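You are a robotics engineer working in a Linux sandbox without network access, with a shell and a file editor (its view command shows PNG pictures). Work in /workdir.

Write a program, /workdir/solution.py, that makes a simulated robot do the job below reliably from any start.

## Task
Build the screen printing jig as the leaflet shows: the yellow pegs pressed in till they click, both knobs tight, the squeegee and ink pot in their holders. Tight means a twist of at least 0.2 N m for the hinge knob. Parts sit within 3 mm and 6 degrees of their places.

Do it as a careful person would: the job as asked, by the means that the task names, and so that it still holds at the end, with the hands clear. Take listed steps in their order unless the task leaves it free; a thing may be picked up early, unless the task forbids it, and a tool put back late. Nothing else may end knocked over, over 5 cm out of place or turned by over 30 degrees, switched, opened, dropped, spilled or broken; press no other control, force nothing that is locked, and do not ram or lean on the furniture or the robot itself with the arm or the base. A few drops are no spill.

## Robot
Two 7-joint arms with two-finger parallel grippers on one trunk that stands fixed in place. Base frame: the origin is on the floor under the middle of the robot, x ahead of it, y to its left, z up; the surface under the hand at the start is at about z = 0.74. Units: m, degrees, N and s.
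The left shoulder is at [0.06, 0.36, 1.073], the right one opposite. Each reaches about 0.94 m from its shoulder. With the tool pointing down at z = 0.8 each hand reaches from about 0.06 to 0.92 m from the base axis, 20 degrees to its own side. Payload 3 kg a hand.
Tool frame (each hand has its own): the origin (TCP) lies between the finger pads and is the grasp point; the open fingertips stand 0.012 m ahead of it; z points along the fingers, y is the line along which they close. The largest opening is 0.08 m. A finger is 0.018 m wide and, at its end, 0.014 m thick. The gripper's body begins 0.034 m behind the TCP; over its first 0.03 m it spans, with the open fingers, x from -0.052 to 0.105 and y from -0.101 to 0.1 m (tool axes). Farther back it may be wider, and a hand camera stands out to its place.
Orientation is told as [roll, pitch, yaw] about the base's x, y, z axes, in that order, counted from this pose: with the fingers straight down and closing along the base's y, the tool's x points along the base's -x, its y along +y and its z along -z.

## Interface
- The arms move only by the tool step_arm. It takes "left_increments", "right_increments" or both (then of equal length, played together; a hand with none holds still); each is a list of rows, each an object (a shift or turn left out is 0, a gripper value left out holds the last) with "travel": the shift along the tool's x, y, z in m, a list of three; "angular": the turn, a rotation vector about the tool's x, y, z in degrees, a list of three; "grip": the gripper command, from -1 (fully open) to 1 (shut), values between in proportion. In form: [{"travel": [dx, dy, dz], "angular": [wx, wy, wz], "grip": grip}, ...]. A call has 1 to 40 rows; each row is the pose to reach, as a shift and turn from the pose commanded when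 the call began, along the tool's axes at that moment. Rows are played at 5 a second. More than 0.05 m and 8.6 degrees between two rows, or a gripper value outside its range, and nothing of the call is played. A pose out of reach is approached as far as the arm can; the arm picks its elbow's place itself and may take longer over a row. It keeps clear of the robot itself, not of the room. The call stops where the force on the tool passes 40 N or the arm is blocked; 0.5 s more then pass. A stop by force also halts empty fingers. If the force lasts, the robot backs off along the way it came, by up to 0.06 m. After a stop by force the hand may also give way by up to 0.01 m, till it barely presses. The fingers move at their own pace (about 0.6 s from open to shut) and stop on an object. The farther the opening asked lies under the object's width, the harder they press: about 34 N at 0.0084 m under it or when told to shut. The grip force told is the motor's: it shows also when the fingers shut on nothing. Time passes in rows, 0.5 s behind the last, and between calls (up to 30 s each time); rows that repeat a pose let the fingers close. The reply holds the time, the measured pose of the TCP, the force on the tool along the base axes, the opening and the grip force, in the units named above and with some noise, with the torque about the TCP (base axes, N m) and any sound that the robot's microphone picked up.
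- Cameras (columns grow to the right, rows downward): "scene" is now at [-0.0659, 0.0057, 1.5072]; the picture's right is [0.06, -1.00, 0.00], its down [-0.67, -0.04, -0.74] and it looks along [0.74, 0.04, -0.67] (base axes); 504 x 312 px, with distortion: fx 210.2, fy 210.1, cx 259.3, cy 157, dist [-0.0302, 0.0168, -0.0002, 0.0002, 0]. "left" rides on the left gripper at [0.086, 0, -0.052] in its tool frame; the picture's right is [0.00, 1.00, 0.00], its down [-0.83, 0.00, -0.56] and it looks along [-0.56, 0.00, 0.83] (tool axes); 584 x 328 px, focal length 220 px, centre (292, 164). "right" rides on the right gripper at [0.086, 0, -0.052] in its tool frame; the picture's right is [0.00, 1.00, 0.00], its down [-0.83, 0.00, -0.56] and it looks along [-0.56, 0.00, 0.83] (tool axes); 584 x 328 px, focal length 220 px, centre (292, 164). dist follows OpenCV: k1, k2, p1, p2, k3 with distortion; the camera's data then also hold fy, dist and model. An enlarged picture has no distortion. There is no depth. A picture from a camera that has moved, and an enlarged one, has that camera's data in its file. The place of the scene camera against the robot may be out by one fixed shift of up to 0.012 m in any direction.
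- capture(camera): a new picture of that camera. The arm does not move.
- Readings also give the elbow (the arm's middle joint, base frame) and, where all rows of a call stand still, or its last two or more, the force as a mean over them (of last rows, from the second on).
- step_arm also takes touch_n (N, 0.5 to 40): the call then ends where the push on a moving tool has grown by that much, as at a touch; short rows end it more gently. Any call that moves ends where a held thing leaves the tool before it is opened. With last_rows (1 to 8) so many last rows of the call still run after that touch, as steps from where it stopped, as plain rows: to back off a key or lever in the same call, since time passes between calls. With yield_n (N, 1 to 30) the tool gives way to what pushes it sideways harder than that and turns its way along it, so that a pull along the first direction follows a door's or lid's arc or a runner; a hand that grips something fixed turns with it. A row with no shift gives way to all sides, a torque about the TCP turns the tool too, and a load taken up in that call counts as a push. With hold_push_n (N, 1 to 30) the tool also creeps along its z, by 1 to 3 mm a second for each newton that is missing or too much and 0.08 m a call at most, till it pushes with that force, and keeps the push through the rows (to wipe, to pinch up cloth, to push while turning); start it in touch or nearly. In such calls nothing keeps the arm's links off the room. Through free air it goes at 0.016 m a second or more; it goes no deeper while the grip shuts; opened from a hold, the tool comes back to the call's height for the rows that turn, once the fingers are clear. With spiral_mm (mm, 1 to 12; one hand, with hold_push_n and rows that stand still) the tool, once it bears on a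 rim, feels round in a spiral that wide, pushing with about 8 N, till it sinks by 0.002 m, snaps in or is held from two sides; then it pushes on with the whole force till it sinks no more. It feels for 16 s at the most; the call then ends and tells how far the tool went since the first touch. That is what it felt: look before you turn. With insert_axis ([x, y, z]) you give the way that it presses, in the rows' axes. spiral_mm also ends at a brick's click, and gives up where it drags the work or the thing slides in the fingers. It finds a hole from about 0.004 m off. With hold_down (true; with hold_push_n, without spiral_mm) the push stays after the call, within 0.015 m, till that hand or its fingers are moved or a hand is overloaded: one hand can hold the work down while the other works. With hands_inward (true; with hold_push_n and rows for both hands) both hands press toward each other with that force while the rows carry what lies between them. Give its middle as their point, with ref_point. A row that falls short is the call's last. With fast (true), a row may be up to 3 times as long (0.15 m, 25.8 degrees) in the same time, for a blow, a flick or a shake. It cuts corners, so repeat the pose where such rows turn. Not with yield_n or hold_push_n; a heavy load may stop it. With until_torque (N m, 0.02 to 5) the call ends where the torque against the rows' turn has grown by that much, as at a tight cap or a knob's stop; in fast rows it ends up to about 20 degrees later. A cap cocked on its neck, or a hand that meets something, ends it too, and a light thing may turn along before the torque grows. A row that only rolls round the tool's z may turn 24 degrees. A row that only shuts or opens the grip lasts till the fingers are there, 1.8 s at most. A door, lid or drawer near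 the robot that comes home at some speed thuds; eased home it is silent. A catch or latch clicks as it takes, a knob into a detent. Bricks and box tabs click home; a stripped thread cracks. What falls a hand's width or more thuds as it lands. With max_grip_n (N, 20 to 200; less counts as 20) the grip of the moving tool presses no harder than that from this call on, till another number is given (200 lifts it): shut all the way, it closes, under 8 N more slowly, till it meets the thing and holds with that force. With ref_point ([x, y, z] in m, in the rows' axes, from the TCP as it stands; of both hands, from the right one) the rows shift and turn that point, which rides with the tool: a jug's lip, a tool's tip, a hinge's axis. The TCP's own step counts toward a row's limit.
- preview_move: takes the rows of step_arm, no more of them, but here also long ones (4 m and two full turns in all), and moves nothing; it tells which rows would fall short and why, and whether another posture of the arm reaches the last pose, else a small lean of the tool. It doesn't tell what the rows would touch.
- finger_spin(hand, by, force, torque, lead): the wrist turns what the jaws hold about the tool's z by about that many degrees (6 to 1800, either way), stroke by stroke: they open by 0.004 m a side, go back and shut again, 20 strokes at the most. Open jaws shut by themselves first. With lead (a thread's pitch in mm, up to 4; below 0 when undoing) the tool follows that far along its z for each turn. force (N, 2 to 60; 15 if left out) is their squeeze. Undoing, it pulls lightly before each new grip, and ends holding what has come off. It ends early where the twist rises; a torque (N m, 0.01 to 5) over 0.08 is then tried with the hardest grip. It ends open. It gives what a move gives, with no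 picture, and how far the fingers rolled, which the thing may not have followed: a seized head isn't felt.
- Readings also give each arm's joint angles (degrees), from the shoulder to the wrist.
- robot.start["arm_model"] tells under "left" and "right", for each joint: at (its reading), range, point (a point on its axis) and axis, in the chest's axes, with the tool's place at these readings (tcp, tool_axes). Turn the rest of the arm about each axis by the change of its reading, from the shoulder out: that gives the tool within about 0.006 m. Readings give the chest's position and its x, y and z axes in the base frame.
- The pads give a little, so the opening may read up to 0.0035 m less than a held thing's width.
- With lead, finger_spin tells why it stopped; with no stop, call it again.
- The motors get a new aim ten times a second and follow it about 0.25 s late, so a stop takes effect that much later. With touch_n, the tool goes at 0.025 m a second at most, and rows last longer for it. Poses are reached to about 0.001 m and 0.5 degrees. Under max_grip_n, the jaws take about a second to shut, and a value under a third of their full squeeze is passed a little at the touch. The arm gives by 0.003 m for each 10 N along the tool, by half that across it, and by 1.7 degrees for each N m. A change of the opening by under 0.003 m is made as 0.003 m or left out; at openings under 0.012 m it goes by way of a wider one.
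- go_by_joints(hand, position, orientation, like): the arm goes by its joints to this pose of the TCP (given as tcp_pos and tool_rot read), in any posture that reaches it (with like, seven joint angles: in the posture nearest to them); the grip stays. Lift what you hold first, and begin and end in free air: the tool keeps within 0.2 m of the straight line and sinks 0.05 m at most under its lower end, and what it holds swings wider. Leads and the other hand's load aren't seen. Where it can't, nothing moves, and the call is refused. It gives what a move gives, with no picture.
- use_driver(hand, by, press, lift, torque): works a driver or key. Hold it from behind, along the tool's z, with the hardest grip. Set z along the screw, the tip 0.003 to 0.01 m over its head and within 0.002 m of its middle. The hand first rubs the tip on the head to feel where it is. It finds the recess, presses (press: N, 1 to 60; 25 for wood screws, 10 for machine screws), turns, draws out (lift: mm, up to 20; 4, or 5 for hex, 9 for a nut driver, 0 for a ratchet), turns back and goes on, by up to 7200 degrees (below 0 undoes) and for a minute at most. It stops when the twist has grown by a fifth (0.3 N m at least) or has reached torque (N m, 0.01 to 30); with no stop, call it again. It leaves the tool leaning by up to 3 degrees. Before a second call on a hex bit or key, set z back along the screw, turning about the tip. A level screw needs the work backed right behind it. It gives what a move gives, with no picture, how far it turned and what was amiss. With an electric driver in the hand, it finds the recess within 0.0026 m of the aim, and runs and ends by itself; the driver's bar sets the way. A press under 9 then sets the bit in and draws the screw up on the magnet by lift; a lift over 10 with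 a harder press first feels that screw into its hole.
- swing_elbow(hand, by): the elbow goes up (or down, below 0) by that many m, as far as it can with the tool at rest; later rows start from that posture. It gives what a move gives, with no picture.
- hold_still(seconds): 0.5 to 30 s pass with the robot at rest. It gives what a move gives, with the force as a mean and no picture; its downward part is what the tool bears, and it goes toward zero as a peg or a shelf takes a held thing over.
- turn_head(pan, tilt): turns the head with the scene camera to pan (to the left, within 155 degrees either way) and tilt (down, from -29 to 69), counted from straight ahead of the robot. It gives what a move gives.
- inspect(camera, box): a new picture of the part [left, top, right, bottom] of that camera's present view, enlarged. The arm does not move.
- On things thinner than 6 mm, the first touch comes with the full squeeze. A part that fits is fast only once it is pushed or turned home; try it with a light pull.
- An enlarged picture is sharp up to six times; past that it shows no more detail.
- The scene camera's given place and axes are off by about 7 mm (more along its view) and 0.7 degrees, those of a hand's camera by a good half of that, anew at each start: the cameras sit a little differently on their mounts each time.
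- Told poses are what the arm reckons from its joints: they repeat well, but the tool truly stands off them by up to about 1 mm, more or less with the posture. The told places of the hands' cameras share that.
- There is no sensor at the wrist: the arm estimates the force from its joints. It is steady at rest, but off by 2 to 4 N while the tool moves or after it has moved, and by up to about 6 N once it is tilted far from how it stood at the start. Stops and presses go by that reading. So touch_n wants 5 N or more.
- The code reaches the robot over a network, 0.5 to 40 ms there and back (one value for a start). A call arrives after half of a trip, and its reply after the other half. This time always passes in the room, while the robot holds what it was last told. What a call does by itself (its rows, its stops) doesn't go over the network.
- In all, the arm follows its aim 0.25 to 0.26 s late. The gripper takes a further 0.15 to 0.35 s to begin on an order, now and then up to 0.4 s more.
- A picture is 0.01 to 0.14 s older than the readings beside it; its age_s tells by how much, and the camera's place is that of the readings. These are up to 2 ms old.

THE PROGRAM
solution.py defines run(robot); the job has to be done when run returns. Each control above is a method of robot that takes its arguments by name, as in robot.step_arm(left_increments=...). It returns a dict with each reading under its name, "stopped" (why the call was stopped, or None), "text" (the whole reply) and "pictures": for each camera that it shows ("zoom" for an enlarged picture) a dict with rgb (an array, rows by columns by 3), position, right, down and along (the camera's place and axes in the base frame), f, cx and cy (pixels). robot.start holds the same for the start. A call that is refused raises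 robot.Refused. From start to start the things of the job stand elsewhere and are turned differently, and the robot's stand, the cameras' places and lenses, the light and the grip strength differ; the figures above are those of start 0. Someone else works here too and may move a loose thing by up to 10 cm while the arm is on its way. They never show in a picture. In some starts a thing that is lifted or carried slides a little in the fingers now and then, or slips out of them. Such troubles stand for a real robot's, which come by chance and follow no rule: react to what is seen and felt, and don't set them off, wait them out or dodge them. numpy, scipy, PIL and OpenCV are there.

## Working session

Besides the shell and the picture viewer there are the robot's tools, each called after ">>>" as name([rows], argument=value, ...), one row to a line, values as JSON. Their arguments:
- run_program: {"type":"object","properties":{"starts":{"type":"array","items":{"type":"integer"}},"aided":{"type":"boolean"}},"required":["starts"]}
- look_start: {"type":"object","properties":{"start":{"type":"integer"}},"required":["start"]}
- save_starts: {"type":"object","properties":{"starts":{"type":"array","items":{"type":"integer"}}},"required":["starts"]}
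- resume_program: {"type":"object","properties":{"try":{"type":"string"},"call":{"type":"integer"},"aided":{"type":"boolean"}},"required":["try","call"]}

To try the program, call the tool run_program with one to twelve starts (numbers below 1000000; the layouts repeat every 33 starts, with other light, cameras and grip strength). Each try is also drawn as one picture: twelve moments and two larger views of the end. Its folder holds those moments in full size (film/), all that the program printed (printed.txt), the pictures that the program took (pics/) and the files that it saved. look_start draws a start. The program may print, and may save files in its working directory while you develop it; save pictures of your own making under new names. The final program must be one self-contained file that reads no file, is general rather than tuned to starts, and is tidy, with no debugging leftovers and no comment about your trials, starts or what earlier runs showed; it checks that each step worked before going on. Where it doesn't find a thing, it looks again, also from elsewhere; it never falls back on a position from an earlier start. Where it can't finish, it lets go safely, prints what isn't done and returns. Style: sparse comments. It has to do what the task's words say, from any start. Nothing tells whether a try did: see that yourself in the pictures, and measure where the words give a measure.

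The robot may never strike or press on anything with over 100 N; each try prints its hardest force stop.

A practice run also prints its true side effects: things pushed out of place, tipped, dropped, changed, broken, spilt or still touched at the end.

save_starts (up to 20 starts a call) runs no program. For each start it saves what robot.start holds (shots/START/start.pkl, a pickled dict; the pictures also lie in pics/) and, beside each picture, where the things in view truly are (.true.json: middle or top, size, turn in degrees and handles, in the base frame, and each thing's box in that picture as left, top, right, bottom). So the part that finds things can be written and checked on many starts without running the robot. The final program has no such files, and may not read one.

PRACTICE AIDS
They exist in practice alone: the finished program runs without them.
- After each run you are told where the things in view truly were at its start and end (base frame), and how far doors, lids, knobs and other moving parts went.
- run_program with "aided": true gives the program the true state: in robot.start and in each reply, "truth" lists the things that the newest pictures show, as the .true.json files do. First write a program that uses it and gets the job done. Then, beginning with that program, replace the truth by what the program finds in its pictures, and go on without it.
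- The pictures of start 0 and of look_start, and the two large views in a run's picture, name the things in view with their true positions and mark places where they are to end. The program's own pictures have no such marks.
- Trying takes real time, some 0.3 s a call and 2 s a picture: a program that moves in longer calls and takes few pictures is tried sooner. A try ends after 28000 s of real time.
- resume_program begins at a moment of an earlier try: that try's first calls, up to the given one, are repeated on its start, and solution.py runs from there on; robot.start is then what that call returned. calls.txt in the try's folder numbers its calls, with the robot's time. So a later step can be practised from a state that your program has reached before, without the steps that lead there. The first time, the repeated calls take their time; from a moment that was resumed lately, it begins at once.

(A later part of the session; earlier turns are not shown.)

```bash
cd /workdir && cat src/30_arm.py src/40_plan.py
```

```text
# ---------------------------------------------------------------- arms

DOWN = np.diag([-1.0, 1.0, -1.0])
LENS = np.array([0.086, 0, -0.052])
GAZE = unit([-0.43, 0, 0.9])  # middle of the part of a hand camera's view that the fingers leave free
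ARM_LENGTH = 0.712


def tool_axes(yaw, lean=(0, 0)):
    """Fingers down, leant by a level rotation vector, then turned by yaw (degrees)."""
    return turn(Z, yaw) @ from_rotvec([*lean, 0]) @ DOWN


def tool_yaw(R):
    return np.degrees(np.arctan2(-R[..., 1, 0] - R[..., 0, 1], R[..., 1, 1] - R[..., 0, 0]))


class Link:
    """The robot and its latest readings."""

    def __init__(self, robot):
        self.robot, self.state = robot, dict(robot.start)

    def call(self, name, **arguments):
        try:
            reply = getattr(self.robot, name)(**arguments)
        except self.robot.Refused as refusal:
            raise Setback(f"{name} was refused: {refusal}")
        self.state.update(reply)
        return reply


class Load:
    """A part in the fingers: its kind, its pose in the tool's frame and the opening that it reads."""

    def __init__(self, kind, pose, width):
        self.kind, self.pose, self.width = kind, pose, width
        self.origin = None  # where the tool picked it up


class Arm:
    def __init__(self, link, side):
        self.link, self.side = link, side
        self.sign = 1 if side == "left" else -1
        self.shoulder = np.array(link.state["chest position"]) + [0.06, 0.36 * self.sign, 0]
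        self.rest = np.array([0.46, 0.52 * self.sign, 1.02])
        self.aim, self.load = self.pose, None
        self.hindered = self.fell_short = False
        picture = link.robot.start["pictures"][side]
        self.mount = self.pose.inv() @ camera_pose(picture)
        self.focal, self.centre = picture["f"], np.array([picture["cx"], picture["cy"]])
        self.frame = np.array(picture["rgb"].shape[1::-1])
        self.lens_error, self.balance = Pose(), np.ones(3)

    def read(self, name):
        return np.array(self.link.state[f"{self.side}_{name}"], float)

    @property
    def pose(self):
        R = Rotation.from_euler("xyz", self.read("tool_rot"), degrees=True).as_matrix()
        return Pose(self.read("tcp_pos"), R @ DOWN)

    @property
    def width(self):
        return float(self.read("grip_width"))

    @property
    def held(self):
        return Thing(self.load.kind, self.pose @ self.load.pose)

    @property
    def winding(self):
        """How far the elbow has wandered from straight up."""
        joints = self.read("joint angles")
        return max(abs(joints[2]), abs(wrap(joints[0] + self.bearing(self.aim.p))))

    def stretch(self, pose):
        """Distance from the shoulder to the wrist."""
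        z = pose.R[..., 2]
        d = pose.p - 0.207 * z - self.shoulder
        along = (d * z).sum(-1)
        across = np.sqrt(np.maximum((d * d).sum(-1) - along ** 2, 0))
        return np.hypot(along, across - 0.088)

    def bearing(self, p):
        return heading(p - self.shoulder)

    def twist(self, pose):
        """How far the last joint is from the middle of its range."""
        return wrap(tool_yaw(pose.R) - self.bearing(pose.p) + 45 * self.sign)

    def effort(self, poses, steepest=47):
        """How awkward tool poses are: 0 for an easy one, infinite for one that can't be had."""
        tilt, stretch, twist = angle(poses.R[..., 2], -Z), self.stretch(poses), np.abs(self.twist(poses))
        cost = (tilt / 32) ** 2 + 1.5 * ramp(stretch, 0.68, ARM_LENGTH) ** 2 + 0.7 * ramp(twist, 110, 155) + twist / 2000
        return np.where((tilt < steepest) & (stretch < ARM_LENGTH - 0.003) & (twist < 155), cost, np.inf)

    def within_reach(self, pose, length=ARM_LENGTH):
        inward = unit((self.shoulder - pose.p) * [1, 1, 0])
        for _ in range(4):
            pose = pose.moved(inward * max(self.stretch(pose) - length, 0))
        return pose

    def path(self, poses, step, swing=7.5):
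        """Poses in small steps through the given ones, turning the way the wrist allows."""
        def coordinates(pose):
            yaw = tool_yaw(pose.R)
            lean = rotvec(turn(Z, -yaw) @ pose.R @ DOWN)[:2]
            return np.r_[pose.p, self.twist(pose) + self.bearing(pose.p) - 45 * self.sign, lean]

        out = []
        for a, b in zip(poses, poses[1:]):
            length = max(self.stretch(a), self.stretch(b), ARM_LENGTH)
            start = coordinates(a)
            d = coordinates(b) - start
            n = int(np.ceil(max(norm(d[:3]) / step, norm(d[3:]) / swing, 1e-3)))
            for c in start + np.outer(np.arange(1, n + 1) / n, d):
                out.append(self.within_reach(Pose(c[:3], tool_axes(c[3], c[4:])), length))
        return out

    def rows(self, poses):
        rows, last = [], np.zeros(3)
        for pose in poses:
            change = self.aim.inv() @ pose
            v = rotvec(change.R)
            last = min((v, v - 360 * unit(v)), key=lambda w: norm(w - last))
            rows.append({"travel": change.p.tolist(), "angular": last.tolist()})
        return rows

    def step(self, rows, **options):
        """Plays rows, and keeps the reckoned aim near what the arm reads."""
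        start = self.pose.p
        reply = self.link.call("step_arm", **{self.side + "_increments": rows}, **options)
        self.fell_short = "out of reach" in reply["text"]
        self.hindered = bool(reply["stopped"]) or self.fell_short
        pose = self.pose
        if self.hindered or "hold_push_n" in options:
            self.aim = pose
        else:
            trust = ramp(norm(pose.p - start), 0, 0.04)
            self.aim = Pose(self.aim.p + trust * (pose.p - self.aim.p),
                            from_rotvec(0.6 * trust * rotvec(pose.R @ self.aim.R.T)) @ self.aim.R)
        return reply

    def check_load(self):
        if self.load and self.width < self.load.width - 4 * MM:
            raise Setback(f"the {self.load.kind.name} slipped out")

    def follow(self, poses, opening=None, **options):
        """Plays the poses as rows. Returns whether the tool got through unhindered."""
        while poses:
            turns = [norm(rotvec(self.aim.R.T @ pose.R)) for pose in poses[:40]]
            count = next((i for i, t in enumerate(turns) if t > 165), len(turns))
            part, poses = poses[:count], poses[count:]
            rows = self.rows(part)
            if opening is not None:
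                rows[0]["grip"] = 1 - 2 * opening / WIDE_OPEN
            self.aim = part[-1]
            reply = self.step(rows, **options)
            if self.load and "left the tool" in reply["text"]:
                self.set_jaws(0)
            self.check_load()
            if self.hindered:
                return False
        return True

    def move(self, *targets, step=0.04, **options):
        poses = self.path([self.aim, *targets], step)
        return self.follow(poses + poses[-1:], **options)

    def feel(self, target, step=2 * MM, touch=7):
        """Goes slowly towards a pose till something is in the way. Returns whether nothing was."""
        return self.move(target, step=step, touch_n=touch)

    def rise(self, height, step=0.012):
        return self.move(self.within_reach(self.aim.raised(height)), step=step)

    def press(self, force, **options):
        """Pushes straight down with a force. Returns whether something snapped in."""
        reply = self.step([{}] * 12, hold_push_n=force, insert_axis=(-self.aim.R[2]).tolist(), **options)
        self.check_load()
        return "snap" in reply["text"]

    def unwind(self):
        """Goes by the joints to an easy posture at its place of rest."""
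        self.link.call("go_by_joints", hand=self.side, position=self.rest.tolist(), orientation=[0, 0, 0],
                       like=[-self.bearing(self.rest), -15, 0, 143, 0, 52, -self.bearing(self.rest)])
        self.aim = self.pose
        self.check_load()

    def set_jaws(self, opening):
        self.step([{"grip": 1 - 2 * min(opening, WIDE_OPEN) / WIDE_OPEN}])

    def can_reach(self, *targets):
        poses = self.path([self.aim, *targets], 0.2, 25)
        rows = self.rows(poses)
        return "fall short" not in self.link.call("preview_move", **{self.side + "_increments": rows})["text"]

    def vantage(self, point, distance, side_on, slant):
        """A tool pose that shows the point from a side, at a slant from the vertical (degrees)."""
        R = tool_axes(self.bearing(point) - self.sign * side_on, (0, angle(GAZE, Z) - slant))
        return self.within_reach(Pose(point - R @ (LENS + distance * GAZE), R), ARM_LENGTH - 0.01)

    def look(self, points, tiles=1, margin=0.0):
        """An enlarged view that frames the points, pieced together from tiles by tiles pictures."""
        seen = (self.pose @ self.mount @ self.lens_error).inv() @ points
        pixels = self.centre + self.focal * seen[:, :2] / np.maximum(seen[:, 2:], 0.01)
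        border = self.focal * margin / np.maximum(seen[:, 2:], 0.03)
        low, high = np.clip([(pixels - border).min(0), (pixels + border).max(0)], 0, self.frame)
        size = self.frame * np.clip(((high - low) / self.frame).max(), tiles / 5, 1)
        corner = np.clip((low + high - size) / 2, 0, self.frame - size)
        corners = [[corner + size * (i, j) / tiles for i in range(tiles)] for j in range(tiles)]
        return View([[self.link.call("inspect", camera=self.side, box=[*c, *(c + size / tiles)])["pictures"]["zoom"]
                      for c in row] for row in corners], self)


# ---------------------------------------------------------------- planning

class Relief:
    """The height of everything on the table, a cell to the millimetre."""

    CORNER, CELLS = np.array([0.3, -0.85]), np.array([950, 1700])

    def __init__(self, things, table):
        hulls = [thing.pose @ hull for thing in things for hull in thing.kind.shape.hulls()]
        self.maps = {0: np.full(self.CELLS, table, np.float32)}
        for hull in sorted(hulls, key=lambda points: points[:, 2].max()):
            outline = cv2.convexHull(np.int32(np.round((hull[:, :2] - self.CORNER) / MM)[:, ::-1]))
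            cv2.fillConvexPoly(self.maps[0], outline, hull[:, 2].max())

    def height(self, points, margin=0):
        """The height of the highest thing within a margin (mm) of each point."""
        if margin not in self.maps:
            self.maps[margin] = cv2.dilate(self.maps[0], cv2.getStructuringElement(cv2.MORPH_ELLIPSE, (2 * margin + 1,) * 2))
        i, j = (np.clip(np.int32((points[..., k] - self.CORNER[k]) / MM + 0.5), 0, self.CELLS[k] - 1) for k in (0, 1))
        return self.maps[margin][i, j]

    def clearance(self, poses, points, margin):
        """For each pose, how far the points that ride with it stay above everything."""
        chunks = (poses[i:i + 200] @ points for i in range(0, len(poses), 200))
        return np.concatenate([np.zeros(0), *((at[..., 2] - self.height(at, margin)).min(1) for at in chunks)])

    def headroom(self, tools, width, gap, least=-np.inf):
        """How much lower than each pose the hand could stand, with the fingers a gap off a width."""
        room, tight = np.full(len(tools), np.inf), finger_points(width, gap)
        for points, margin, spare in ((tight[:60], 2, MM), (BODY_POINTS, 6, 2.5 * MM), (tight, 2, MM)):
            fit = room > least
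            room[fit] = np.minimum(room[fit], self.clearance(tools[fit], points, margin) - spare)
        return room

    def crowding(self, tools, width, gaps, drop=0.0):
        """The cost of the hand's standing at each pose, or up to a drop above it; infinite if it can't."""
        room = self.headroom(tools, width, gaps[0], -drop)
        cost = np.where(room > -drop, 0.2 * ramp(room, 2 * MM, 0) + 0.3 * np.maximum(-room, 0) / MM + 0.5 * len(gaps), np.inf)
        tools, fit = tools.moved(np.outer(np.maximum(-room, 0), Z)), np.flatnonzero(room > -drop)
        for gap in gaps:
            fit = fit[self.clearance(tools[fit], finger_points(width, min(gap + 2 * MM, (WIDE_OPEN - width) / 2)), 3) > 0.9 * MM]
            cost[fit] -= 0.5
        return cost

    def opening(self, tool, width):
        """The widest useful opening for a pinch."""
        free = (gap for gap in (8 * MM, 6 * MM, 4.5 * MM)
                if self.clearance(stack([tool]), finger_points(width, gap), 3)[0] > 0)
        return min(width + 2 * next(free, 3 * MM), WIDE_OPEN)


class Lazy:
    """Costs that begin as lower bounds and are worked out exactly when they matter."""

    def __init__(self, bounds):
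        self.cost = np.array(bounds, float)
        self.known = np.isinf(self.cost)

    def work_out(self, index):
        index = index[~self.known[index]]
        if len(index):
            self.cost[index], self.known[index] = self.exact(index), True


def ranked(*terms, limit=np.inf):
    """Indices and their summed costs, the cheapest first."""
    spent = np.zeros(len(terms[0].cost))
    while True:
        total = spent + sum(term.cost for term in terms)
        order = np.argsort(total)[:100]
        order = order[total[order] < limit]
        if not len(order):
            return
        if all(term.known[order[0]] for term in terms):
            spent[order[0]] = np.inf
            yield order[0], total[order[0]]
            continue
        for term in terms:
            term.work_out(order)
            order = order[np.isfinite(term.cost[order])]


def cheapest(*terms, limit=np.inf):
    return next(ranked(*terms, limit=limit), (None, np.inf))


class Grasps(Lazy):
    """The tool poses, in a kind's frame, that pinch it; they cost the more, the worse they hold."""

    def __init__(self, kind):
        found = [entry for pinch in kind.pinches for entry in self.of_pinch(kind, *pinch)]
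        p, R, self.widths, cost = (np.concatenate(column) for column in zip(*found))
        self.kind, self.poses = kind, Pose(p, R)
        super().__init__(cost)

    @staticmethod
    def of_pinch(kind, axis, middle, width, extra):
        width, shape, plane = width * MM, kind.shape, 1 - axis
        low, high = (corner * plane + middle * MM * axis for corner in (kind.corners.min(0), kind.corners.max(0)))
        patch = lattice(low + 0.3 * MM * plane, high - 0.3 * MM * plane, max(kind.radius / 30, MM))
        for face in (axis, -axis):
            patch = patch[shape.holds(patch + (width / 2 - 0.4 * MM) * face, 0) & ~shape.holds(patch + (width / 2 + MM) * face, 0)]
        centre, half = (patch.max(0) + patch.min(0)) / 2, (np.ptp(patch, axis=0) / 2 + 7 * MM) * plane
        pitch = np.maximum(half / 9, 1.7 * MM)
        pads = centre + grid(*[d * np.arange(-(h // d), h // d + 1) for h, d in zip(half, pitch)])
        weight = np.array([-60, 0, 7]) * MM if kind is SCREEN else kind.core.mean(0)
        for roll in np.arange(0, 360, 7.5):
            z = turn(axis, roll) @ np.roll(axis, 1)
            x = np.cross(axis, z)
            dx, dz = ((patch @ v)[None] - (pads @ v)[:, None] for v in (x, z))
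            covered = (np.abs(dx) < PAD_HALF) & (np.abs(dz) < PAD_HALF)
            share = covered / np.maximum(covered.sum(1, keepdims=True), 1)
            mx, mz = (share * dx).sum(1), (share * dz).sum(1)
            spread = np.sqrt((share * ((dx - mx[:, None]) ** 2 + (dz - mz[:, None]) ** 2)).sum(1))
            lever = pads + np.outer(mx, x) + np.outer(mz, z) - weight
            cost = (extra + 1.2 * ramp(spread / MM, 5, 1.5) ** 2 + 1.5 * ramp(np.abs(mz) / MM, 2, 8) ** 2
                    + 1.5 * ramp(np.abs(mx) / MM, 0, 9) ** 2 + (norm(lever * plane) / 0.03) ** 2 + (lever @ axis / 0.12) ** 2)
            good = (spread > 1.5 * MM) & (np.maximum(np.abs(mx), np.abs(mz)) < 7 * MM) & (cost < 5)
            for flip in (1, -1):
                yield (pads[good] - PAD_MIDDLE * z, np.tile(np.c_[flip * x, flip * axis, z], (good.sum(), 1, 1)),
                       np.full(good.sum(), width), cost[good])

    def each_width(self, index, cost_of):
        cost = np.zeros(len(index))
        for width in np.unique(self.widths[index]):
            cost[self.widths[index] == width] = cost_of(self.widths[index] == width, width)
        return cost

    def exact(self, index):
        def cost_of(chosen, width):
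            tools, shape = self.poses[index[chosen]], self.kind.shape
            touch = shape.holds(tools @ finger_points(width + 5 * MM, 0), 1.6 * MM).any(1)
            return np.where(touch | shape.holds(tools @ BODY_POINTS, 5 * MM).any(1), np.inf, 0)

        return self.cost[index] + self.each_width(index, cost_of)


grasps_of = lru_cache(maxsize=2)(Grasps)


class Access(Lazy):
    """What each grasp costs an arm at the best of several like poses of a part."""

    def __init__(self, arm, grasps, places, relief, gaps, drop=0.0):
        self.grasps, self.places, self.relief, self.gaps, self.drop = grasps, places, relief, gaps, drop
        self.efforts = np.full((len(grasps.cost), len(places)), np.inf, np.float32)
        for k in range(len(places)):
            steep = np.flatnonzero(grasps.poses.R[:, :, 2] @ places.R[k, 2] < -0.65)
            tools = places[k] @ grasps.poses[steep]
            skew = np.abs(tools.R[:, 2, 1])
            self.efforts[steep, k] = np.where(skew < 0.5, arm.effort(tools) + 4 * skew ** 2, np.inf)
        super().__init__(self.efforts.min(1))

    def exact(self, index):
        rows, columns = np.nonzero(np.isfinite(self.efforts[index]))
        tools = self.places[columns] @ self.grasps.poses[index[rows]]
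        self.efforts[index[rows], columns] += self.grasps.each_width(
            index[rows], lambda chosen, width: self.relief.crowding(tools[chosen], width, self.gaps, self.drop))
        return self.efforts[index].min(1)

    def place(self, index):
        return self.places[self.efforts[index].argmin()]


def hands_clash(others, width, own_width):
    """Which hands, at poses given in one hand's frame, come too near to that hand."""
    clash = np.zeros(len(others), bool)
    own, points = fingers(own_width, 3 * MM).shape, finger_points(width, 4 * MM)
    for shape, margin, cloud in ((own, 2.5, points[:60]), (own, 2.5, points), (BODY.shape, 4, points),
                                 (own, 6, BODY_POINTS), (BODY.shape, 8, BODY_POINTS)):
        clash[~clash] = shape.holds(others[~clash] @ cloud, margin * MM).any(1)
    return clash


class Beside(Lazy):
    """What each grasp costs while another hand, at a pose in the part's frame, has the part."""

    def __init__(self, grasps, tool, own_width):
        self.grasps, self.back, self.own_width = grasps, tool.inv(), own_width
        between = angle(grasps.poses.R[:, :, 2], tool.R[:, 2])
        super().__init__(np.where(between > 85, 2 * ramp(between, 100, 180), np.inf))

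    def exact(self, index):
        others = self.back @ self.grasps.poses[index]
        return self.cost[index] + self.grasps.each_width(
            index, lambda chosen, width: np.where(hands_clash(others[chosen], width, self.own_width), np.inf, 0))


GAPS_TO_TAKE, GAPS_TO_LEAVE = (3 * MM, 5 * MM), (2.5 * MM,)
HANDOVER_COST, DETOUR_COST = 1.5, 3.0


class Plan:
    """How an arm takes a part, and whether it then seats it, hands it over or sets it down elsewhere."""

    def __init__(self, cost=np.inf, route=None, arm=None, access=None, index=None):
        self.cost, self.route, self.arm = cost, route, arm
        if np.isfinite(cost):
            self.place, self.grasp, self.width = access.place(index), access.grasps.poses[index], access.grasps.widths[index]


def like_poses(thing):
    """The poses that a thing can't be told from; a round one's begin with its y level."""
    pose = thing.pose
    if thing.kind.period == 0 and abs(pose.R[2, 2]) < 0.9:
        pose = pose @ flat(0, 0, 0, heading(pose.R[2]))
        return pose @ spins([0, 180])
    return pose @ thing.kind.likenesses


def plan_for(thing, arms, relief, placings=None, detour=True):
    """The cheapest way to get a thing to where the placings (an Access for each arm) lead, or else out of the way."""
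    grasps, plans = grasps_of(thing.kind), [Plan()]
    takings = {arm: Access(arm, grasps, like_poses(thing), relief, GAPS_TO_TAKE) for arm in arms}

    def bar():
        return min(plan.cost for plan in plans)

    def offer(route, extra, arm, *terms):
        index, cost = cheapest(grasps, takings[arm], *terms, limit=bar() - extra)
        plans.append(Plan(cost + extra, route, arm, takings[arm], index))

    last = 0
    if placings:
        for arm in arms:
            offer("seat", 0, arm, placings[arm])
        for arm, taker in zip(arms, arms[::-1]):
            first = cheapest(grasps, takings[arm])[1] + HANDOVER_COST
            for index, cost in islice(ranked(grasps, placings[taker], limit=bar() - first), 40):
                offer("hand over", cost + HANDOVER_COST, arm, Beside(grasps, grasps.poses[index], grasps.widths[index]))
        last = min(9, *(cheapest(grasps, placing)[1] for placing in placings.values())) + 3 * (thing.pose.R[2, 2] < 0.5)
    for arm in arms if detour else ():
        offer("set down", DETOUR_COST + last, arm)
    return min(plans, key=lambda plan: plan.cost)
```

```bash
cd /workdir && cat src/50_bench.py
```

```text
# ---------------------------------------------------------------- knowing the bench

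class Bench:
    """The arms, and what they have seen on the table."""

    def __init__(self, robot):
        self.link = Link(robot)
        self.arms = [Arm(self.link, "right"), Arm(self.link, "left")]
        self.table, self.base = 0.74, None
        self.trays, self.furniture, self.loose = {}, [], []
        self.mounted = {}  # seat: the part's kind and its pose on the base
        self.last_seen, self.clicked, self.pressed, self.tight = None, False, set(), set()

    def other(self, arm):
        return self.arms[arm is self.arms[0]]

    def nearer(self, point):
        return min(self.arms, key=lambda arm: norm(point - arm.shoulder))

    def jig(self):
        return [self.base] * bool(self.base) + [Thing(kind, self.base.pose @ pose) for kind, pose in self.mounted.values()]

    def things(self, without=None):
        return [thing for thing in self.jig() + list(self.trays.values()) + self.loose if thing is not without]

    def relief(self, without=None):
        return Relief(self.things(without) + self.furniture, self.table)

    def park(self, arm):
        if norm(arm.aim.p - arm.rest) > 0.02:
            self.travel(arm, Pose(arm.rest, DOWN), alone=False)
        if arm.winding > 20:
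            arm.unwind()

    def route(self, arm, target, opening):
        """Poses that take a hand over everything to a target, or to the nearest free pose above it."""
        relief = self.relief()
        points = np.vstack([BODY_POINTS, finger_points(round(max(arm.width, opening or 0), 3), 0),
                            arm.load.pose @ arm.load.kind.skin if arm.load else np.zeros((0, 3))])
        low = min(arm.aim.p[2], target.p[2])
        level = stack(arm.path([pose.raised(low - pose.p[2]) for pose in (arm.aim, target)], 0.01))
        cruise = low + max(0.022 - relief.clearance(level, points, 12).min(), 0)
        target = target.raised(max(0.008 - relief.clearance(stack([target]), points, 6)[0], 0))
        corners = [arm.within_reach(pose.raised(cruise - pose.p[2])) for pose in (arm.aim, target) if pose.p[2] < cruise - 0.002]
        return arm.path([arm.aim, *[corner for corner in corners for _ in range(2)], target, target], 0.035)

    def travel(self, arm, target, opening=None, alone=True):
        if alone:
            self.park(self.other(arm))
        if arm.follow(self.route(arm, target, opening), opening):
            return
        if arm.fell_short:
            arm.rise(max(self.table + 0.25 - arm.aim.p[2], 0.01), 0.03)
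            if arm.aim.p[2] > self.table + 0.15:
                arm.unwind()
                if arm.follow(self.route(arm, target, opening), opening):
                    return
        raise Setback(f"the {arm.side} arm was stopped on its way")

    def view_from(self, arm, point, radius, distance, side_on, slant, tiles=1):
        self.travel(arm, arm.vantage(point, distance, side_on, slant), WIDE_OPEN)
        return arm.look(point + circle(radius), tiles)

    def spot_base(self):
        """Roughly where the head camera sees the base."""
        for pan, tilt in ((None, None), (0, 45), (20, 45), (-20, 45), (0, 60)):
            if pan is not None:
                self.link.call("turn_head", pan=pan, tilt=tilt)
            picture = self.link.call("capture", camera="scene")["pictures"]["scene"]
            hue, saturation, value = cv2.split(cv2.cvtColor(picture["rgb"] / np.float32(255), cv2.COLOR_RGB2HSV))
            v, u = np.nonzero((np.abs(hue - COLOURS[TEAL][0]) < 24) & (saturation > 0.43) & (value > 0.2))
            eye = camera_pose(picture)
            rays = np.c_[u - picture["cx"], v - picture["cy"], np.full(len(u), picture["f"])] @ eye.R.T
            points = eye.p + rays * (self.table + BASE_HEIGHT - eye.p[2]) / np.minimum(rays[:, 2:], -1)
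            points = points[(np.abs(points[:, :2] - (0.7, 0)) < (0.3, 0.5)).all(1)]
            if len(points) > 300:
                return np.median(points, axis=0)
        raise Setback("the base is not to be seen")

    def find_base(self, swing):
        """Finds the base with both hand cameras, and calibrates them on it."""
        for arm in self.arms:
            self.park(arm)
        middle, views, felt = self.spot_base(), [], []
        for arm in self.arms:
            own = [self.view_from(arm, middle, 0.19, 0.27, side_on + swing, slant)
                   for side_on, slant in ((-70, 28), (0, 48), (70, 18), (165, 2))]
            arm.balance, views = balance(own), views + own
        tries = (find([view], BASE, 1, self.table + 0.003, lambda p: norm(p - middle) < 0.08, []) for view in views[2:])
        self.base = next((found[0] for found in tries if found), None)
        if not self.base:
            raise Setback("the base is not recognised")
        self.base.pose = calibrate(views, self.base.pose, 20)
        for arm in self.arms[::-1]:
            felt += self.feel_base(arm)
        if felt:
            self.base.pose = calibrate(views, self.base.pose.raised(np.mean(felt) - self.base.pose.p[2]), 0.1)
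        self.table = self.base.pose.p[2] - BASE_HEIGHT

    def feel_base(self, arm):
        """The height of the base's top by touch, if that is near what was seen."""
        spot = self.base.pose @ np.array([-0.02, 0, FINGER_LENGTH])
        tools = stack([Pose(spot, R) for R in turn(Z, np.arange(0, 360, 15)) @ DOWN])
        cost = arm.effort(tools) + self.relief().crowding(tools.raised(0.003), 0, (0,))
        if np.isinf(cost.min()):
            return []
        tool = tools[cost.argmin()]
        self.travel(arm, tool.raised(0.03), 0)
        touched = arm.feel(tool.raised(0.005), 4 * MM) and not arm.feel(tool.raised(-0.006), 0.6 * MM)
        height = arm.pose.p[2] - FINGER_LENGTH
        arm.rise(0.04)
        return [height] if touched and abs(height - self.base.pose.p[2]) < 0.004 else []

    def survey(self, arm, swing=0):
        """Looks over a hand's tray and what lies on and around it."""
        side = arm.side
        level = self.base.pose.p[2] - BASE_HEIGHT + TRAY_HEIGHT
        guess = self.trays[side].pose if side in self.trays else flat(*self.base.pose.p[:2] + (0.01, 0.295 * arm.sign), level)
        aim = guess.p + (0.03, 0.02 * arm.sign, 0)
        views = [self.view_from(arm, aim, 0.24, 0.4, side_on + swing, slant, 2) for side_on, slant in ((170, 10), (55, 20), (-60, 22))]
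        tray = locate(views, TRAYS[side], guess, spread_of((15, 15, 0.5), 0.1, 4), self.jig())
        if tray.score < 0.3:
            found = find(views, TRAYS[side], 1, self.table, lambda p: norm(p - guess.p) < 0.15, [])
            if not found:
                raise Setback(f"the {side} tray is not recognised")
            tray = found[0]
        self.trays[side] = Thing(tray.kind, flat(*tray.pose.p[:2], level, heading(tray.pose.R[:, 0])))
        if side == "left" and not self.furniture:
            rim = locate(views, BIN_RIM, flat(*guess.p[:2] + (0, 0.175), self.table + 0.06), spread_of((0.1, 10, 0.5), 0.01, 1))
            behind = flat(tray.pose.p[0] + 0.16, self.base.pose.p[1], self.table)
            self.furniture = [Thing(BIN, rim.pose), Thing(BEHIND_TRAYS, behind)]
        return views, aim

    def stock_up(self, arm, swing=0):
        views, aim = self.survey(arm, swing)
        self.review(views, aim, 0.3)
        known = [thing.kind for thing in self.loose if self.side_of(thing) == arm.side]
        for kind in dict.fromkeys(STOCK[arm.side]):
            self.gather(views, kind, aim, 0.31, STOCK[arm.side].count(kind) - known.count(kind))

    def side_of(self, thing):
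        return "left" if thing.middle[1] > self.base.pose.p[1] else "right"

    def missing(self, kind):
        here = [thing.kind for thing in self.things()] + [arm.load.kind for arm in self.arms if arm.load]
        return len(STEPS[kind]) - here.count(kind)

    def gather(self, views, kind, centre, radius, most=3, levels=None):
        """Adds the parts of a kind that are missing, where the views show them near a point."""
        found = []
        for level in levels or [self.table + TRAY_HEIGHT]:
            count = min(self.missing(kind), most - len(found))
            if count > 0:
                new = find(views, kind, count, level, lambda p: norm((p - centre)[:, :2]) < radius, self.things())
                self.loose, found = self.loose + new, found + new
        return found

    def review(self, views, centre, radius):
        """Checks the loose parts near a point against new views, and looks for those that have gone."""
        gone = []
        for thing in [thing for thing in self.loose if norm(thing.middle - centre) < radius]:
            others = self.things(thing)
            if sum(s.share for s in sightings(views, thing.kind, thing.pose, others)) > 0.8:
                seen = refine(views, thing.kind, thing.pose, spread_of(1.5, 2, 3), others)
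                if seen.score < 0.6 * thing.score:
                    self.loose.remove(thing)
                    gone.append(thing.kind)
        for kind in gone:
            self.gather(views, kind, centre, radius + 0.1, 1)

    def levels(self, point):
        """The heights that a part near a point may rest at."""
        levels = [self.table + TRAY_HEIGHT]
        if np.abs(self.base.pose.inv() @ point)[:2].max() < 0.16:
            levels += [self.base.pose.p[2] + 0.01 * k for k in range(1 + 2 * bool(self.mounted))][::2]
        return levels

    def examine(self, thing):
        """Looks closely from two sides. Returns the part as it now lies, if it is still about."""
        arm, middle, kind = self.nearer(thing.middle), thing.middle, thing.kind
        if arm.winding > 50:
            self.park(arm)
        side_ons = sorted((-50, 50), key=lambda s: abs(arm.twist(arm.vantage(middle, 0.2, s, 25)) - arm.twist(arm.aim)))
        views = [self.view_from(arm, middle, kind.radius + 0.045, 0.17 + kind.radius * 0.7, side_on, 25) for side_on in side_ons]
        self.loose.remove(thing)
        others = self.things()
        found = find(views, kind, 1, thing.corners[:, 2].min(), lambda p: norm((p - middle)[:, :2]) < 0.05, others, [thing.pose])
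        self.loose += found
        self.review(views, middle, kind.radius + 0.07)
        return self.at_rest(views, found[0]) if found else None

    def at_rest(self, views, thing):
        """Makes a fit more exact where the part seems to lie flat on something known."""
        kind, up = thing.kind, thing.pose.R[2]
        if kind.period == 0 and abs(up[2]) < 0.5:
            face = unit(up * (1, 1, 0))
        else:
            face = np.sign(up) * (np.abs(up) == np.abs(up).max())
        pose = thing.pose.turned(align(thing.pose.R @ face, Z), thing.middle)
        points = pose @ kind.skin
        gap = points[:, 2].min() - self.relief(thing).height(points[points[:, 2] < points[:, 2].min() + MM]).max()
        pose, doubt = (pose.raised(-gap), 0.3) if abs(gap) < 2.5 * MM else (pose, 3)
        level = refine(views, kind, pose, spread_of((3, 3, doubt), 0.3, 5), self.things(thing))
        if angle(up, face) < 15 and level.evidence > 0.93 * thing.evidence:
            thing.pose = level.pose
        return thing

    def search(self, kind, near=None):
        """Looks for a missing part: around a point first, then over the trays, the base and the rest of the table."""
        def sweep(point, swing):
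            arm = self.nearer(point)
            point = np.r_[point[:2], self.table]
            views = [self.view_from(arm, point, 0.2, 0.33, side_on + swing, slant, 2) for side_on, slant in ((150, 10), (40, 24))]
            self.review(views, point, 0.2)
            self.gather(views, kind, point, 0.24, 1, self.levels(point))

        middle = np.mean([tray.pose.p for tray in self.trays.values()], axis=0)
        spots = middle + grid((-0.06, 0.16), (-0.5, -0.25, 0, 0.3), 0)
        spots = [near] * (near is not None) + sorted(spots, key=lambda spot: norm(spot - (middle if near is None else near)))
        wanted = self.missing(kind) - 1
        for swing in (0, -90):
            for spot in spots:
                if self.missing(kind) > wanted:
                    sweep(spot, swing)
        if self.missing(kind) > wanted:
            raise Setback(f"a {kind.name} is nowhere to be seen")

    def follow_base(self, views, others=()):
        """Brings the base's pose up to date."""
        others = self.jig()[1:] + list(others)
        seen = refine(views, BASE, self.base.pose, spread_of((3, 3, 0.1), 0.02, 2), others)
        for shift, spin in ((8, 4), (40, 12)):
            if seen.score < 0.45:
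                seen = max(seen, locate(views, BASE, self.base.pose, spread_of((shift, shift, 0.1), 0.02, spin)), key=lambda t: t.score)
        if seen.score < 0.35:
            raise Setback("the base is not where it was")
        self.base.pose = flat(*seen.pose.p[:2], self.base.pose.p[2], heading(seen.pose.R[:, 0]))

    def look_at_base(self, arm):
        views = [self.view_from(arm, self.base.pose.p, 0.19, 0.28, 60, 18)]
        try:
            self.follow_base(views)
        except Setback:
            self.park(arm)
            middle = self.spot_base()
            views = [self.view_from(arm, middle, 0.22, 0.33, side_on, 15) for side_on in (150, 40)]
            for found in find(views, BASE, 1, self.table + 0.003, lambda p: norm(p - middle) < 0.1, []):
                self.base.pose = flat(*found.pose.p[:2], self.base.pose.p[2], heading(found.pose.R[:, 0]))
            self.follow_base(views)

    def look_in_hand(self, arm, views, others=()):
        """Brings the held part's pose in the fingers up to date."""
        kind, tool, expected = arm.load.kind, arm.pose, arm.held.pose
        if sum(s.share for s in sightings(views, kind, expected, others)) < 0.3:
            return

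        def spread(shift, slide, swing):
            modes = spread_of((shift, 0.4, shift), 0.7, 0.7, tool.R)
            modes[4] = swing * np.r_[np.radians(np.cross(tool.R[:, 1], expected @ kind.middle - tool.p)), tool.R[:, 1]]
            return np.linalg.cholesky(modes.T @ modes + np.diag([0, 0, slide * MM, 0, 0, 0]) ** 2).T

        seen = refine(views, kind, expected, spread(0.4, 1.5, 1.5), others)
        if seen.score < 0.85:
            slipped = locate(views, kind, expected, spread(3, 6, 10), others)
            if slipped.evidence > 1.15 * seen.evidence + 1 and slipped.score > 0.5:
                seen = slipped
        if seen.score < 0.3:
            raise Setback(f"the {kind.name} is not seen in the fingers")
        arm.load.pose = tool.inv() @ seen.pose
        return seen
```

```bash
cd /workdir && sed -n 1,270p src/60_job.py
```

```text
# ---------------------------------------------------------------- handling parts

class Handling(Bench):
    def placings(self, kind, seat, relief):
        places = self.base.pose @ seat.pose @ kind.likenesses
        return {arm: Access(arm, grasps_of(kind), places, relief, GAPS_TO_LEAVE, seat.drop) for arm in self.arms}

    def plan(self, thing, seat=None):
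        relief = self.relief(thing)
        return plan_for(thing, self.arms, relief, seat and self.placings(thing.kind, seat, relief))

    def grip(self, arm, kind, pose, grasp, width):
        """Shuts the fingers on a part at a pose. They square and centre it as the planned grasp has it."""
        tool = pose.inv() @ arm.pose
        closing = grasp.R[:, 1]
        tool = Pose(tool.p + closing * (closing @ (grasp.p - tool.p)), align(tool.R[:, 1], closing) @ tool.R)
        arm.set_jaws(0)
        if not -4 * MM < arm.width - width < 2.5 * MM:
            raise Setback(f"the fingers did not get the {kind.name}")
        arm.load = Load(kind, tool.inv(), arm.width)

    def pick(self, thing, plan):
        arm, kind = plan.arm, thing.kind
        tool = plan.place @ plan.grasp
        up = unit(Z - tool.R[:, 1] * tool.R[2, 1])
        top = max(thing.corners[:, 2].max() + 0.03 - tool.p[2], 0.04)
        self.travel(arm, tool.moved(top * up), self.relief(thing).opening(tool, plan.width))
        view = arm.look(thing.corners, margin=0.02)
        seen = refine([view], kind, plan.place, spread_of((1.5, 1.5, 0.3), 0.5, 2), self.things(thing))
        if seen.score < 0.65 * thing.score or norm(seen.pose @ kind.corners - plan.place @ kind.corners).max() > 4 * MM:
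            raise Setback(f"the {kind.name} is not where it was")
        tool = seen.pose @ plan.grasp
        if not (arm.feel(tool.moved((top - 0.018) * up), 4 * MM) and arm.feel(tool) or norm(arm.pose.p - tool.p) < 1.5 * MM):
            raise Setback(f"something is in the way of the fingers at the {kind.name}")
        self.grip(arm, kind, seen.pose, plan.grasp, plan.width)
        arm.load.origin = tool
        self.loose.remove(thing)
        arm.rise(0.006, 0.003)
        if not arm.rise(self.lift_needed(arm)):
            raise Setback(f"the {kind.name} does not come up")

    def lift_needed(self, arm):
        points = arm.load.pose @ arm.load.kind.skin
        return max(0.015 - self.relief().clearance(stack([arm.aim]), points, 6)[0], 0.02)

    def look_at_load(self, arm):
        view = arm.look(arm.held.corners, margin=0.008)
        self.look_in_hand(arm, [view])
        return view

    def let_go(self, arm):
        """Opens a little and lifts the hand off. Returns the part as it was left."""
        thing, width = arm.held, arm.load.width + MM
        arm.load = None
        arm.set_jaws(min(self.relief().opening(arm.pose, round(width, 3)), width + 0.01))
        self.loose.append(thing)
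        arm.rise(max(thing.corners[:, 2].max() + 0.03 - arm.aim.p[2], 0.04), 0.008)
        return thing

    def hand_over(self, giver, seat):
        """Passes the load to the other hand, in a grasp that suits the seat."""
        taker, kind, relief = self.other(giver), giver.load.kind, self.relief()
        grasps = grasps_of(kind)
        self.look_at_load(giver)
        near = Beside(grasps, giver.load.pose.inv(), round(giver.load.width + MM, 3))
        for index, _ in islice(ranked(grasps, self.placings(kind, seat, relief)[taker], near), 6):
            grasp, width = grasps.poses[index], grasps.widths[index]
            meeting = self.meeting(giver, taker, giver.load.pose @ grasp, relief)
            if meeting:
                break
        else:
            raise Setback(f"the hands can't pass the {kind.name}")
        self.travel(giver, meeting)
        view = self.look_at_load(giver)
        back = Pose((0, 0, -0.045))
        try:
            self.travel_beside(taker, giver.held.pose @ grasp @ back, min(width + 0.01, WIDE_OPEN))
            giver.check_load()
            hands = [Thing(part, arm.pose) for arm in self.arms for part in (fingers(round(arm.width, 4)), BODY)]
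            self.look_in_hand(giver, [view, taker.look(giver.held.corners, margin=0.01)], hands)
            pose = giver.held.pose
            if not taker.feel(pose @ grasp, 3 * MM) and norm(taker.pose.p - (pose @ grasp).p) > 2 * MM:
                raise Setback(f"the hands met over the {kind.name}")
            self.grip(taker, kind, pose, grasp, width)
        except Setback:
            self.withdraw(taker, width)
            raise
        width, giver.load = giver.load.width, None
        self.withdraw(giver, width)
        taker.check_load()
        return taker

    def withdraw(self, arm, width):
        """Opens a hand and takes it away from the other."""
        arm.set_jaws(width + 0.01)
        arm.move(arm.aim @ Pose((0, 0, -0.03)), step=0.006)
        arm.move(arm.aim @ Pose((0, 0, -0.06)))
        self.park(arm)

    def travel_beside(self, arm, target, opening):
        """Brings a hand to a pose near the other hand, from its own side."""
        self.travel(arm, target.moved((0, 0.08 * arm.sign, 0.04)), opening, alone=False)
        if not arm.move(target, step=0.02):
            raise Setback(f"the {arm.side} arm was stopped on its way")

    def meeting(self, giver, taker, between, relief):
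        """A pose of the giving hand at which the other can take up its pose relative to it."""
        a, b = Z, between.R[:, 2]
        across = unit(a - b) * -giver.sign
        up = unit(np.cross(np.cross(across, 1e-3 * X - a - b), across))
        frame = np.array([np.cross(across, up), across, up])
        turns = [turn(Z, yaw) @ turn(X, pitch) @ turn(Y, roll) @ frame
                 for yaw in (0, -20, 20) for pitch in (0, -8, 8) for roll in range(-180, 180, 20)]
        middle = np.mean([tray.pose.p for tray in self.trays.values()], axis=0)
        tools = Pose(np.tile([min(middle[0] - 0.07, 0.68), 0, self.table], (len(turns), 1)), turns)
        points = np.vstack([BODY_POINTS, between @ BODY_POINTS, giver.load.pose @ giver.load.kind.skin])
        tools = tools.moved(np.outer(np.maximum(0.03 - relief.clearance(tools, points, 12), 0.09), Z))
        cost = giver.effort(tools, 100) + taker.effort(tools @ between, 100)
        return next((tools[k] for k in np.argsort(cost)[:3] if np.isfinite(cost[k]) and giver.can_reach(tools[k])), None)

    def poses_to_leave(self, arm, places, relief, drop=0.0):
        """The tool's poses that put its load at the places, and their costs."""
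        tools = places @ arm.load.pose.inv()
        cost = arm.effort(tools, 52)
        fit = np.isfinite(cost)
        cost[fit] += relief.crowding(tools[fit], round(arm.load.width + MM, 3), GAPS_TO_LEAVE, drop)
        return tools, cost

    def free_places(self, arm, relief, count):
        """Some different places on the trays where the hand can lay its load, with their costs."""
        kind, level = arm.load.kind, self.table + TRAY_HEIGHT
        spots = np.vstack([tray.pose @ lattice((-0.135, -0.12, 0), (0.11, 0.12, 0), 0.025) for tray in self.trays.values()])
        turns = [turn(Z, yaw) @ lie @ turn(Z, spin) for yaw in range(0, 360, 20) for lie in kind.lies
                 for spin in (0, 90, 180, 270) if spin % (kind.period or 90) == 0 and (spin == 0 or abs(lie[2, 2]) < 0.5)]
        turns = [R for R in turns if (R @ arm.load.pose.R[2])[2] < -0.6]
        places = stack([Pose(spot - R @ kind.middle - ((kind.corners - kind.middle) @ R[2]).min() * Z, R)
                        for spot in spots[relief.height(spots, 12) < level + MM] for R in turns] or [arm.held.pose])
        places = places[np.isfinite(arm.effort(places @ arm.load.pose.inv(), 52))]
        places = places[relief.clearance(places, kind.skin, 6) > -MM]
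        places = places[relief.height(places @ kind.corners[::3]).min(1) > level - MM]
        tools = places @ arm.load.pose.inv()
        cost = (arm.effort(tools, 52) + 4 * norm(tools.p - arm.aim.p) + 6 * np.abs(places.p[:, 1])
                + sum(relief.clearance(places, kind.skin, margin) < -MM for margin in (14, 24)))
        options = []
        for k in np.argsort(cost):
            if len(options) < count and not any(
                    norm(places.p[k] - place.p) < 0.12 and norm(rotvec(places.R[k].T @ place.R)) < 50 for _, place in options):
                if np.isfinite(self.poses_to_leave(arm, places[k:k + 1], relief, 1.5 * MM)[1][0]):
                    options.append((cost[k], places[k]))
        return options

    def set_down(self, arm, seat=None):
        """Lays the load on a free place on a tray; if a seat is given, one from which it can be taken there."""
        kind, relief = arm.load.kind, self.relief()
        options = self.free_places(arm, relief, 12 if seat else 1)
        if not options and arm.load.origin:
            options = [(0, arm.load.origin @ arm.load.pose)]
        if not options:
            raise Setback(f"there is no room to set the {kind.name} down")
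        if seat:
            placings = self.placings(kind, seat, relief)
            options = [(0.3 * cost + min(plan_for(Thing(kind, place), self.arms, relief, placings, False).cost, 99), place)
                       for cost, place in options]
        place = min(options, key=lambda option: option[0])[1]
        self.travel(arm, (place @ arm.load.pose.inv()).raised(0.03))
        self.look_at_load(arm)
        self.lay(arm, place @ arm.load.pose.inv())

    def lay(self, arm, tool):
        if arm.feel(tool.raised(0.005), 3 * MM):
            arm.feel(tool.raised(-0.003), 0.7 * MM, 5)
        self.let_go(arm)

    def pushers(self, thing, way, opening):
        """Tool poses with the fingertips just behind a thing, for pushing it a level way."""
        points = thing.pose @ thing.kind.skin
        side = np.cross(Z, way)
        ahead = points[np.abs((points - thing.middle) @ side) < opening / 2 + 0.015]
        spot = thing.middle + way * (((ahead - thing.middle) @ way).min() - 0.017)
        tools = stack([Pose(spot - FINGER_LENGTH * R[:, 2] - 0.012 * way * max(R[:, 2] @ -way, 0), R)
                       for yaw in (0, 180) for lean in range(-35, 36, 5) for R in [tool_axes(heading(way) + yaw, (0, lean))]])
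        low = (tools @ finger_points(opening, 0))[:, :, 2].min(1)
        return tools.moved(np.outer(points[:, 2].min() + 2.5 * MM - low, Z))

    def push(self, arm, tool, stroke, opening):
        """Sets the fingertips down at a pose, and moves them by a level stroke."""
        self.travel(arm, tool.raised(0.05), opening)
        if not arm.feel(tool, 3 * MM):
            raise Setback("something is in the way of the fingers")
        arm.feel(tool.moved(stroke), 4 * MM, 25)
        gone = arm.pose.p - tool.p
        arm.move(arm.aim.moved(-0.008 * unit(stroke)), step=0.004)
        arm.rise(0.05)
        return gone * (1, 1, 0)

    def shove(self, thing, seat):
        """Slides a part that can't be grasped to where it can."""
        relief, whole, kind = self.relief(thing), self.relief(), thing.kind
        opening = round(float(np.clip(kind.radius - 0.02, 0, 0.05)), 3)
        placings, options = seat and self.placings(kind, seat, relief), []
        for way in turn(Z, heading(thing.pose.R[:, 0]) + np.arange(0, 360, 30)) @ X:
            tools = self.pushers(thing, way, opening)
            for length in (0.03, 0.06):
                shifts = np.outer(np.linspace(0.2, 1, 6), way * length)
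                places = stack([thing.pose.moved(shift) for shift in shifts])
                if relief.clearance(places, kind.skin, 0).min() < -3 * MM or relief.height(places.p[-1]) < self.table + MM:
                    break
                cost = whole.crowding(tools, opening, (0,)) + sum(relief.crowding(tools.moved(s), opening, (0,)) for s in shifts) / 6
                cost += min(plan_for(Thing(kind, places[-1]), self.arms, relief, placings).cost, 30 + 50 * length * way[0])
                options += [(total.min(), arm, tools[total.argmin()], way * (length + 0.008))
                            for arm in self.arms for total in [cost + arm.effort(tools)] if np.isfinite(total.min())]
        if not options:
            raise Setback(f"the {kind.name} can't be grasped")
        gone = self.push(*min(options, key=lambda option: option[0])[1:], opening)
        thing.pose = thing.pose.moved(gone - 0.008 * unit(gone))


# ---------------------------------------------------------------- the job

class Job(Handling):
    def line_up(self, arm, seat):
        """From just above the seat, the tool's pose that has the load in it."""
        kind = arm.load.kind
        for _ in range(3):
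            tools, cost = self.poses_to_leave(arm, self.base.pose @ seat.pose @ kind.likenesses, self.relief(), seat.drop + MM)
            if np.isinf(cost.min()):
                return None
            cost += norm(rotvec(arm.aim.R.T @ tools.R)) / 400
            self.travel(arm, tools[cost.argmin()].raised(seat.entry + 0.018))
            views = [arm.look(np.vstack([arm.held.corners, self.base.pose @ seat.pose @ kind.corners]), margin=0.008),
                     arm.look(self.base.corners)]
            self.look_in_hand(arm, views[:1])
            self.follow_base(views, [arm.held])
            tools = self.base.pose @ seat.pose @ kind.likenesses @ arm.load.pose.inv()
            tool = tools[norm(rotvec(arm.aim.R.T @ tools.R)).argmin()]
            if norm((tool.p - arm.aim.p)[:2]) < 0.008 and norm(rotvec(arm.aim.R.T @ tool.R)) < 5:
                return tool
        return None

    def insert(self, arm, seat, tool):
        """Lowers the load into its seat. Returns whether it is far enough in to be let go."""
        def left():
            return arm.pose.p[2] - tool.p[2]

        room = self.relief().headroom(stack([tool]), round(arm.load.width + MM, 3), GAPS_TO_LEAVE[0])[0]
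        end = -np.clip(room + MM, -seat.drop - MM, 2 * MM)
        arm.move(tool.raised(seat.entry + 0.007), step=0.004)
        arm.feel(tool.raised(end), MM, 6)
        if left() > seat.entry - 1.2 * MM:
            self.clicked = arm.press(8, spiral_mm=3.5)
        if left() > seat.entry - 1.2 * MM:
            return False
        if arm.load.kind is PEG and not self.clicked:
            self.clicked = arm.press(PEG_FORCE)
        elif left() > max(end, 0) + 1.5 * MM:
            arm.press(SEATING_FORCE)
        return True

    def seat(self, arm, seat):
        """Puts the load in its seat. Returns False if this grasp does not allow that."""
        self.clicked = False
        for _ in range(3):
            tool = self.line_up(arm, seat)
            if not tool:
                return False
            if self.insert(arm, seat, tool):
                self.secure(arm, self.let_go(arm), seat)
                return True
```

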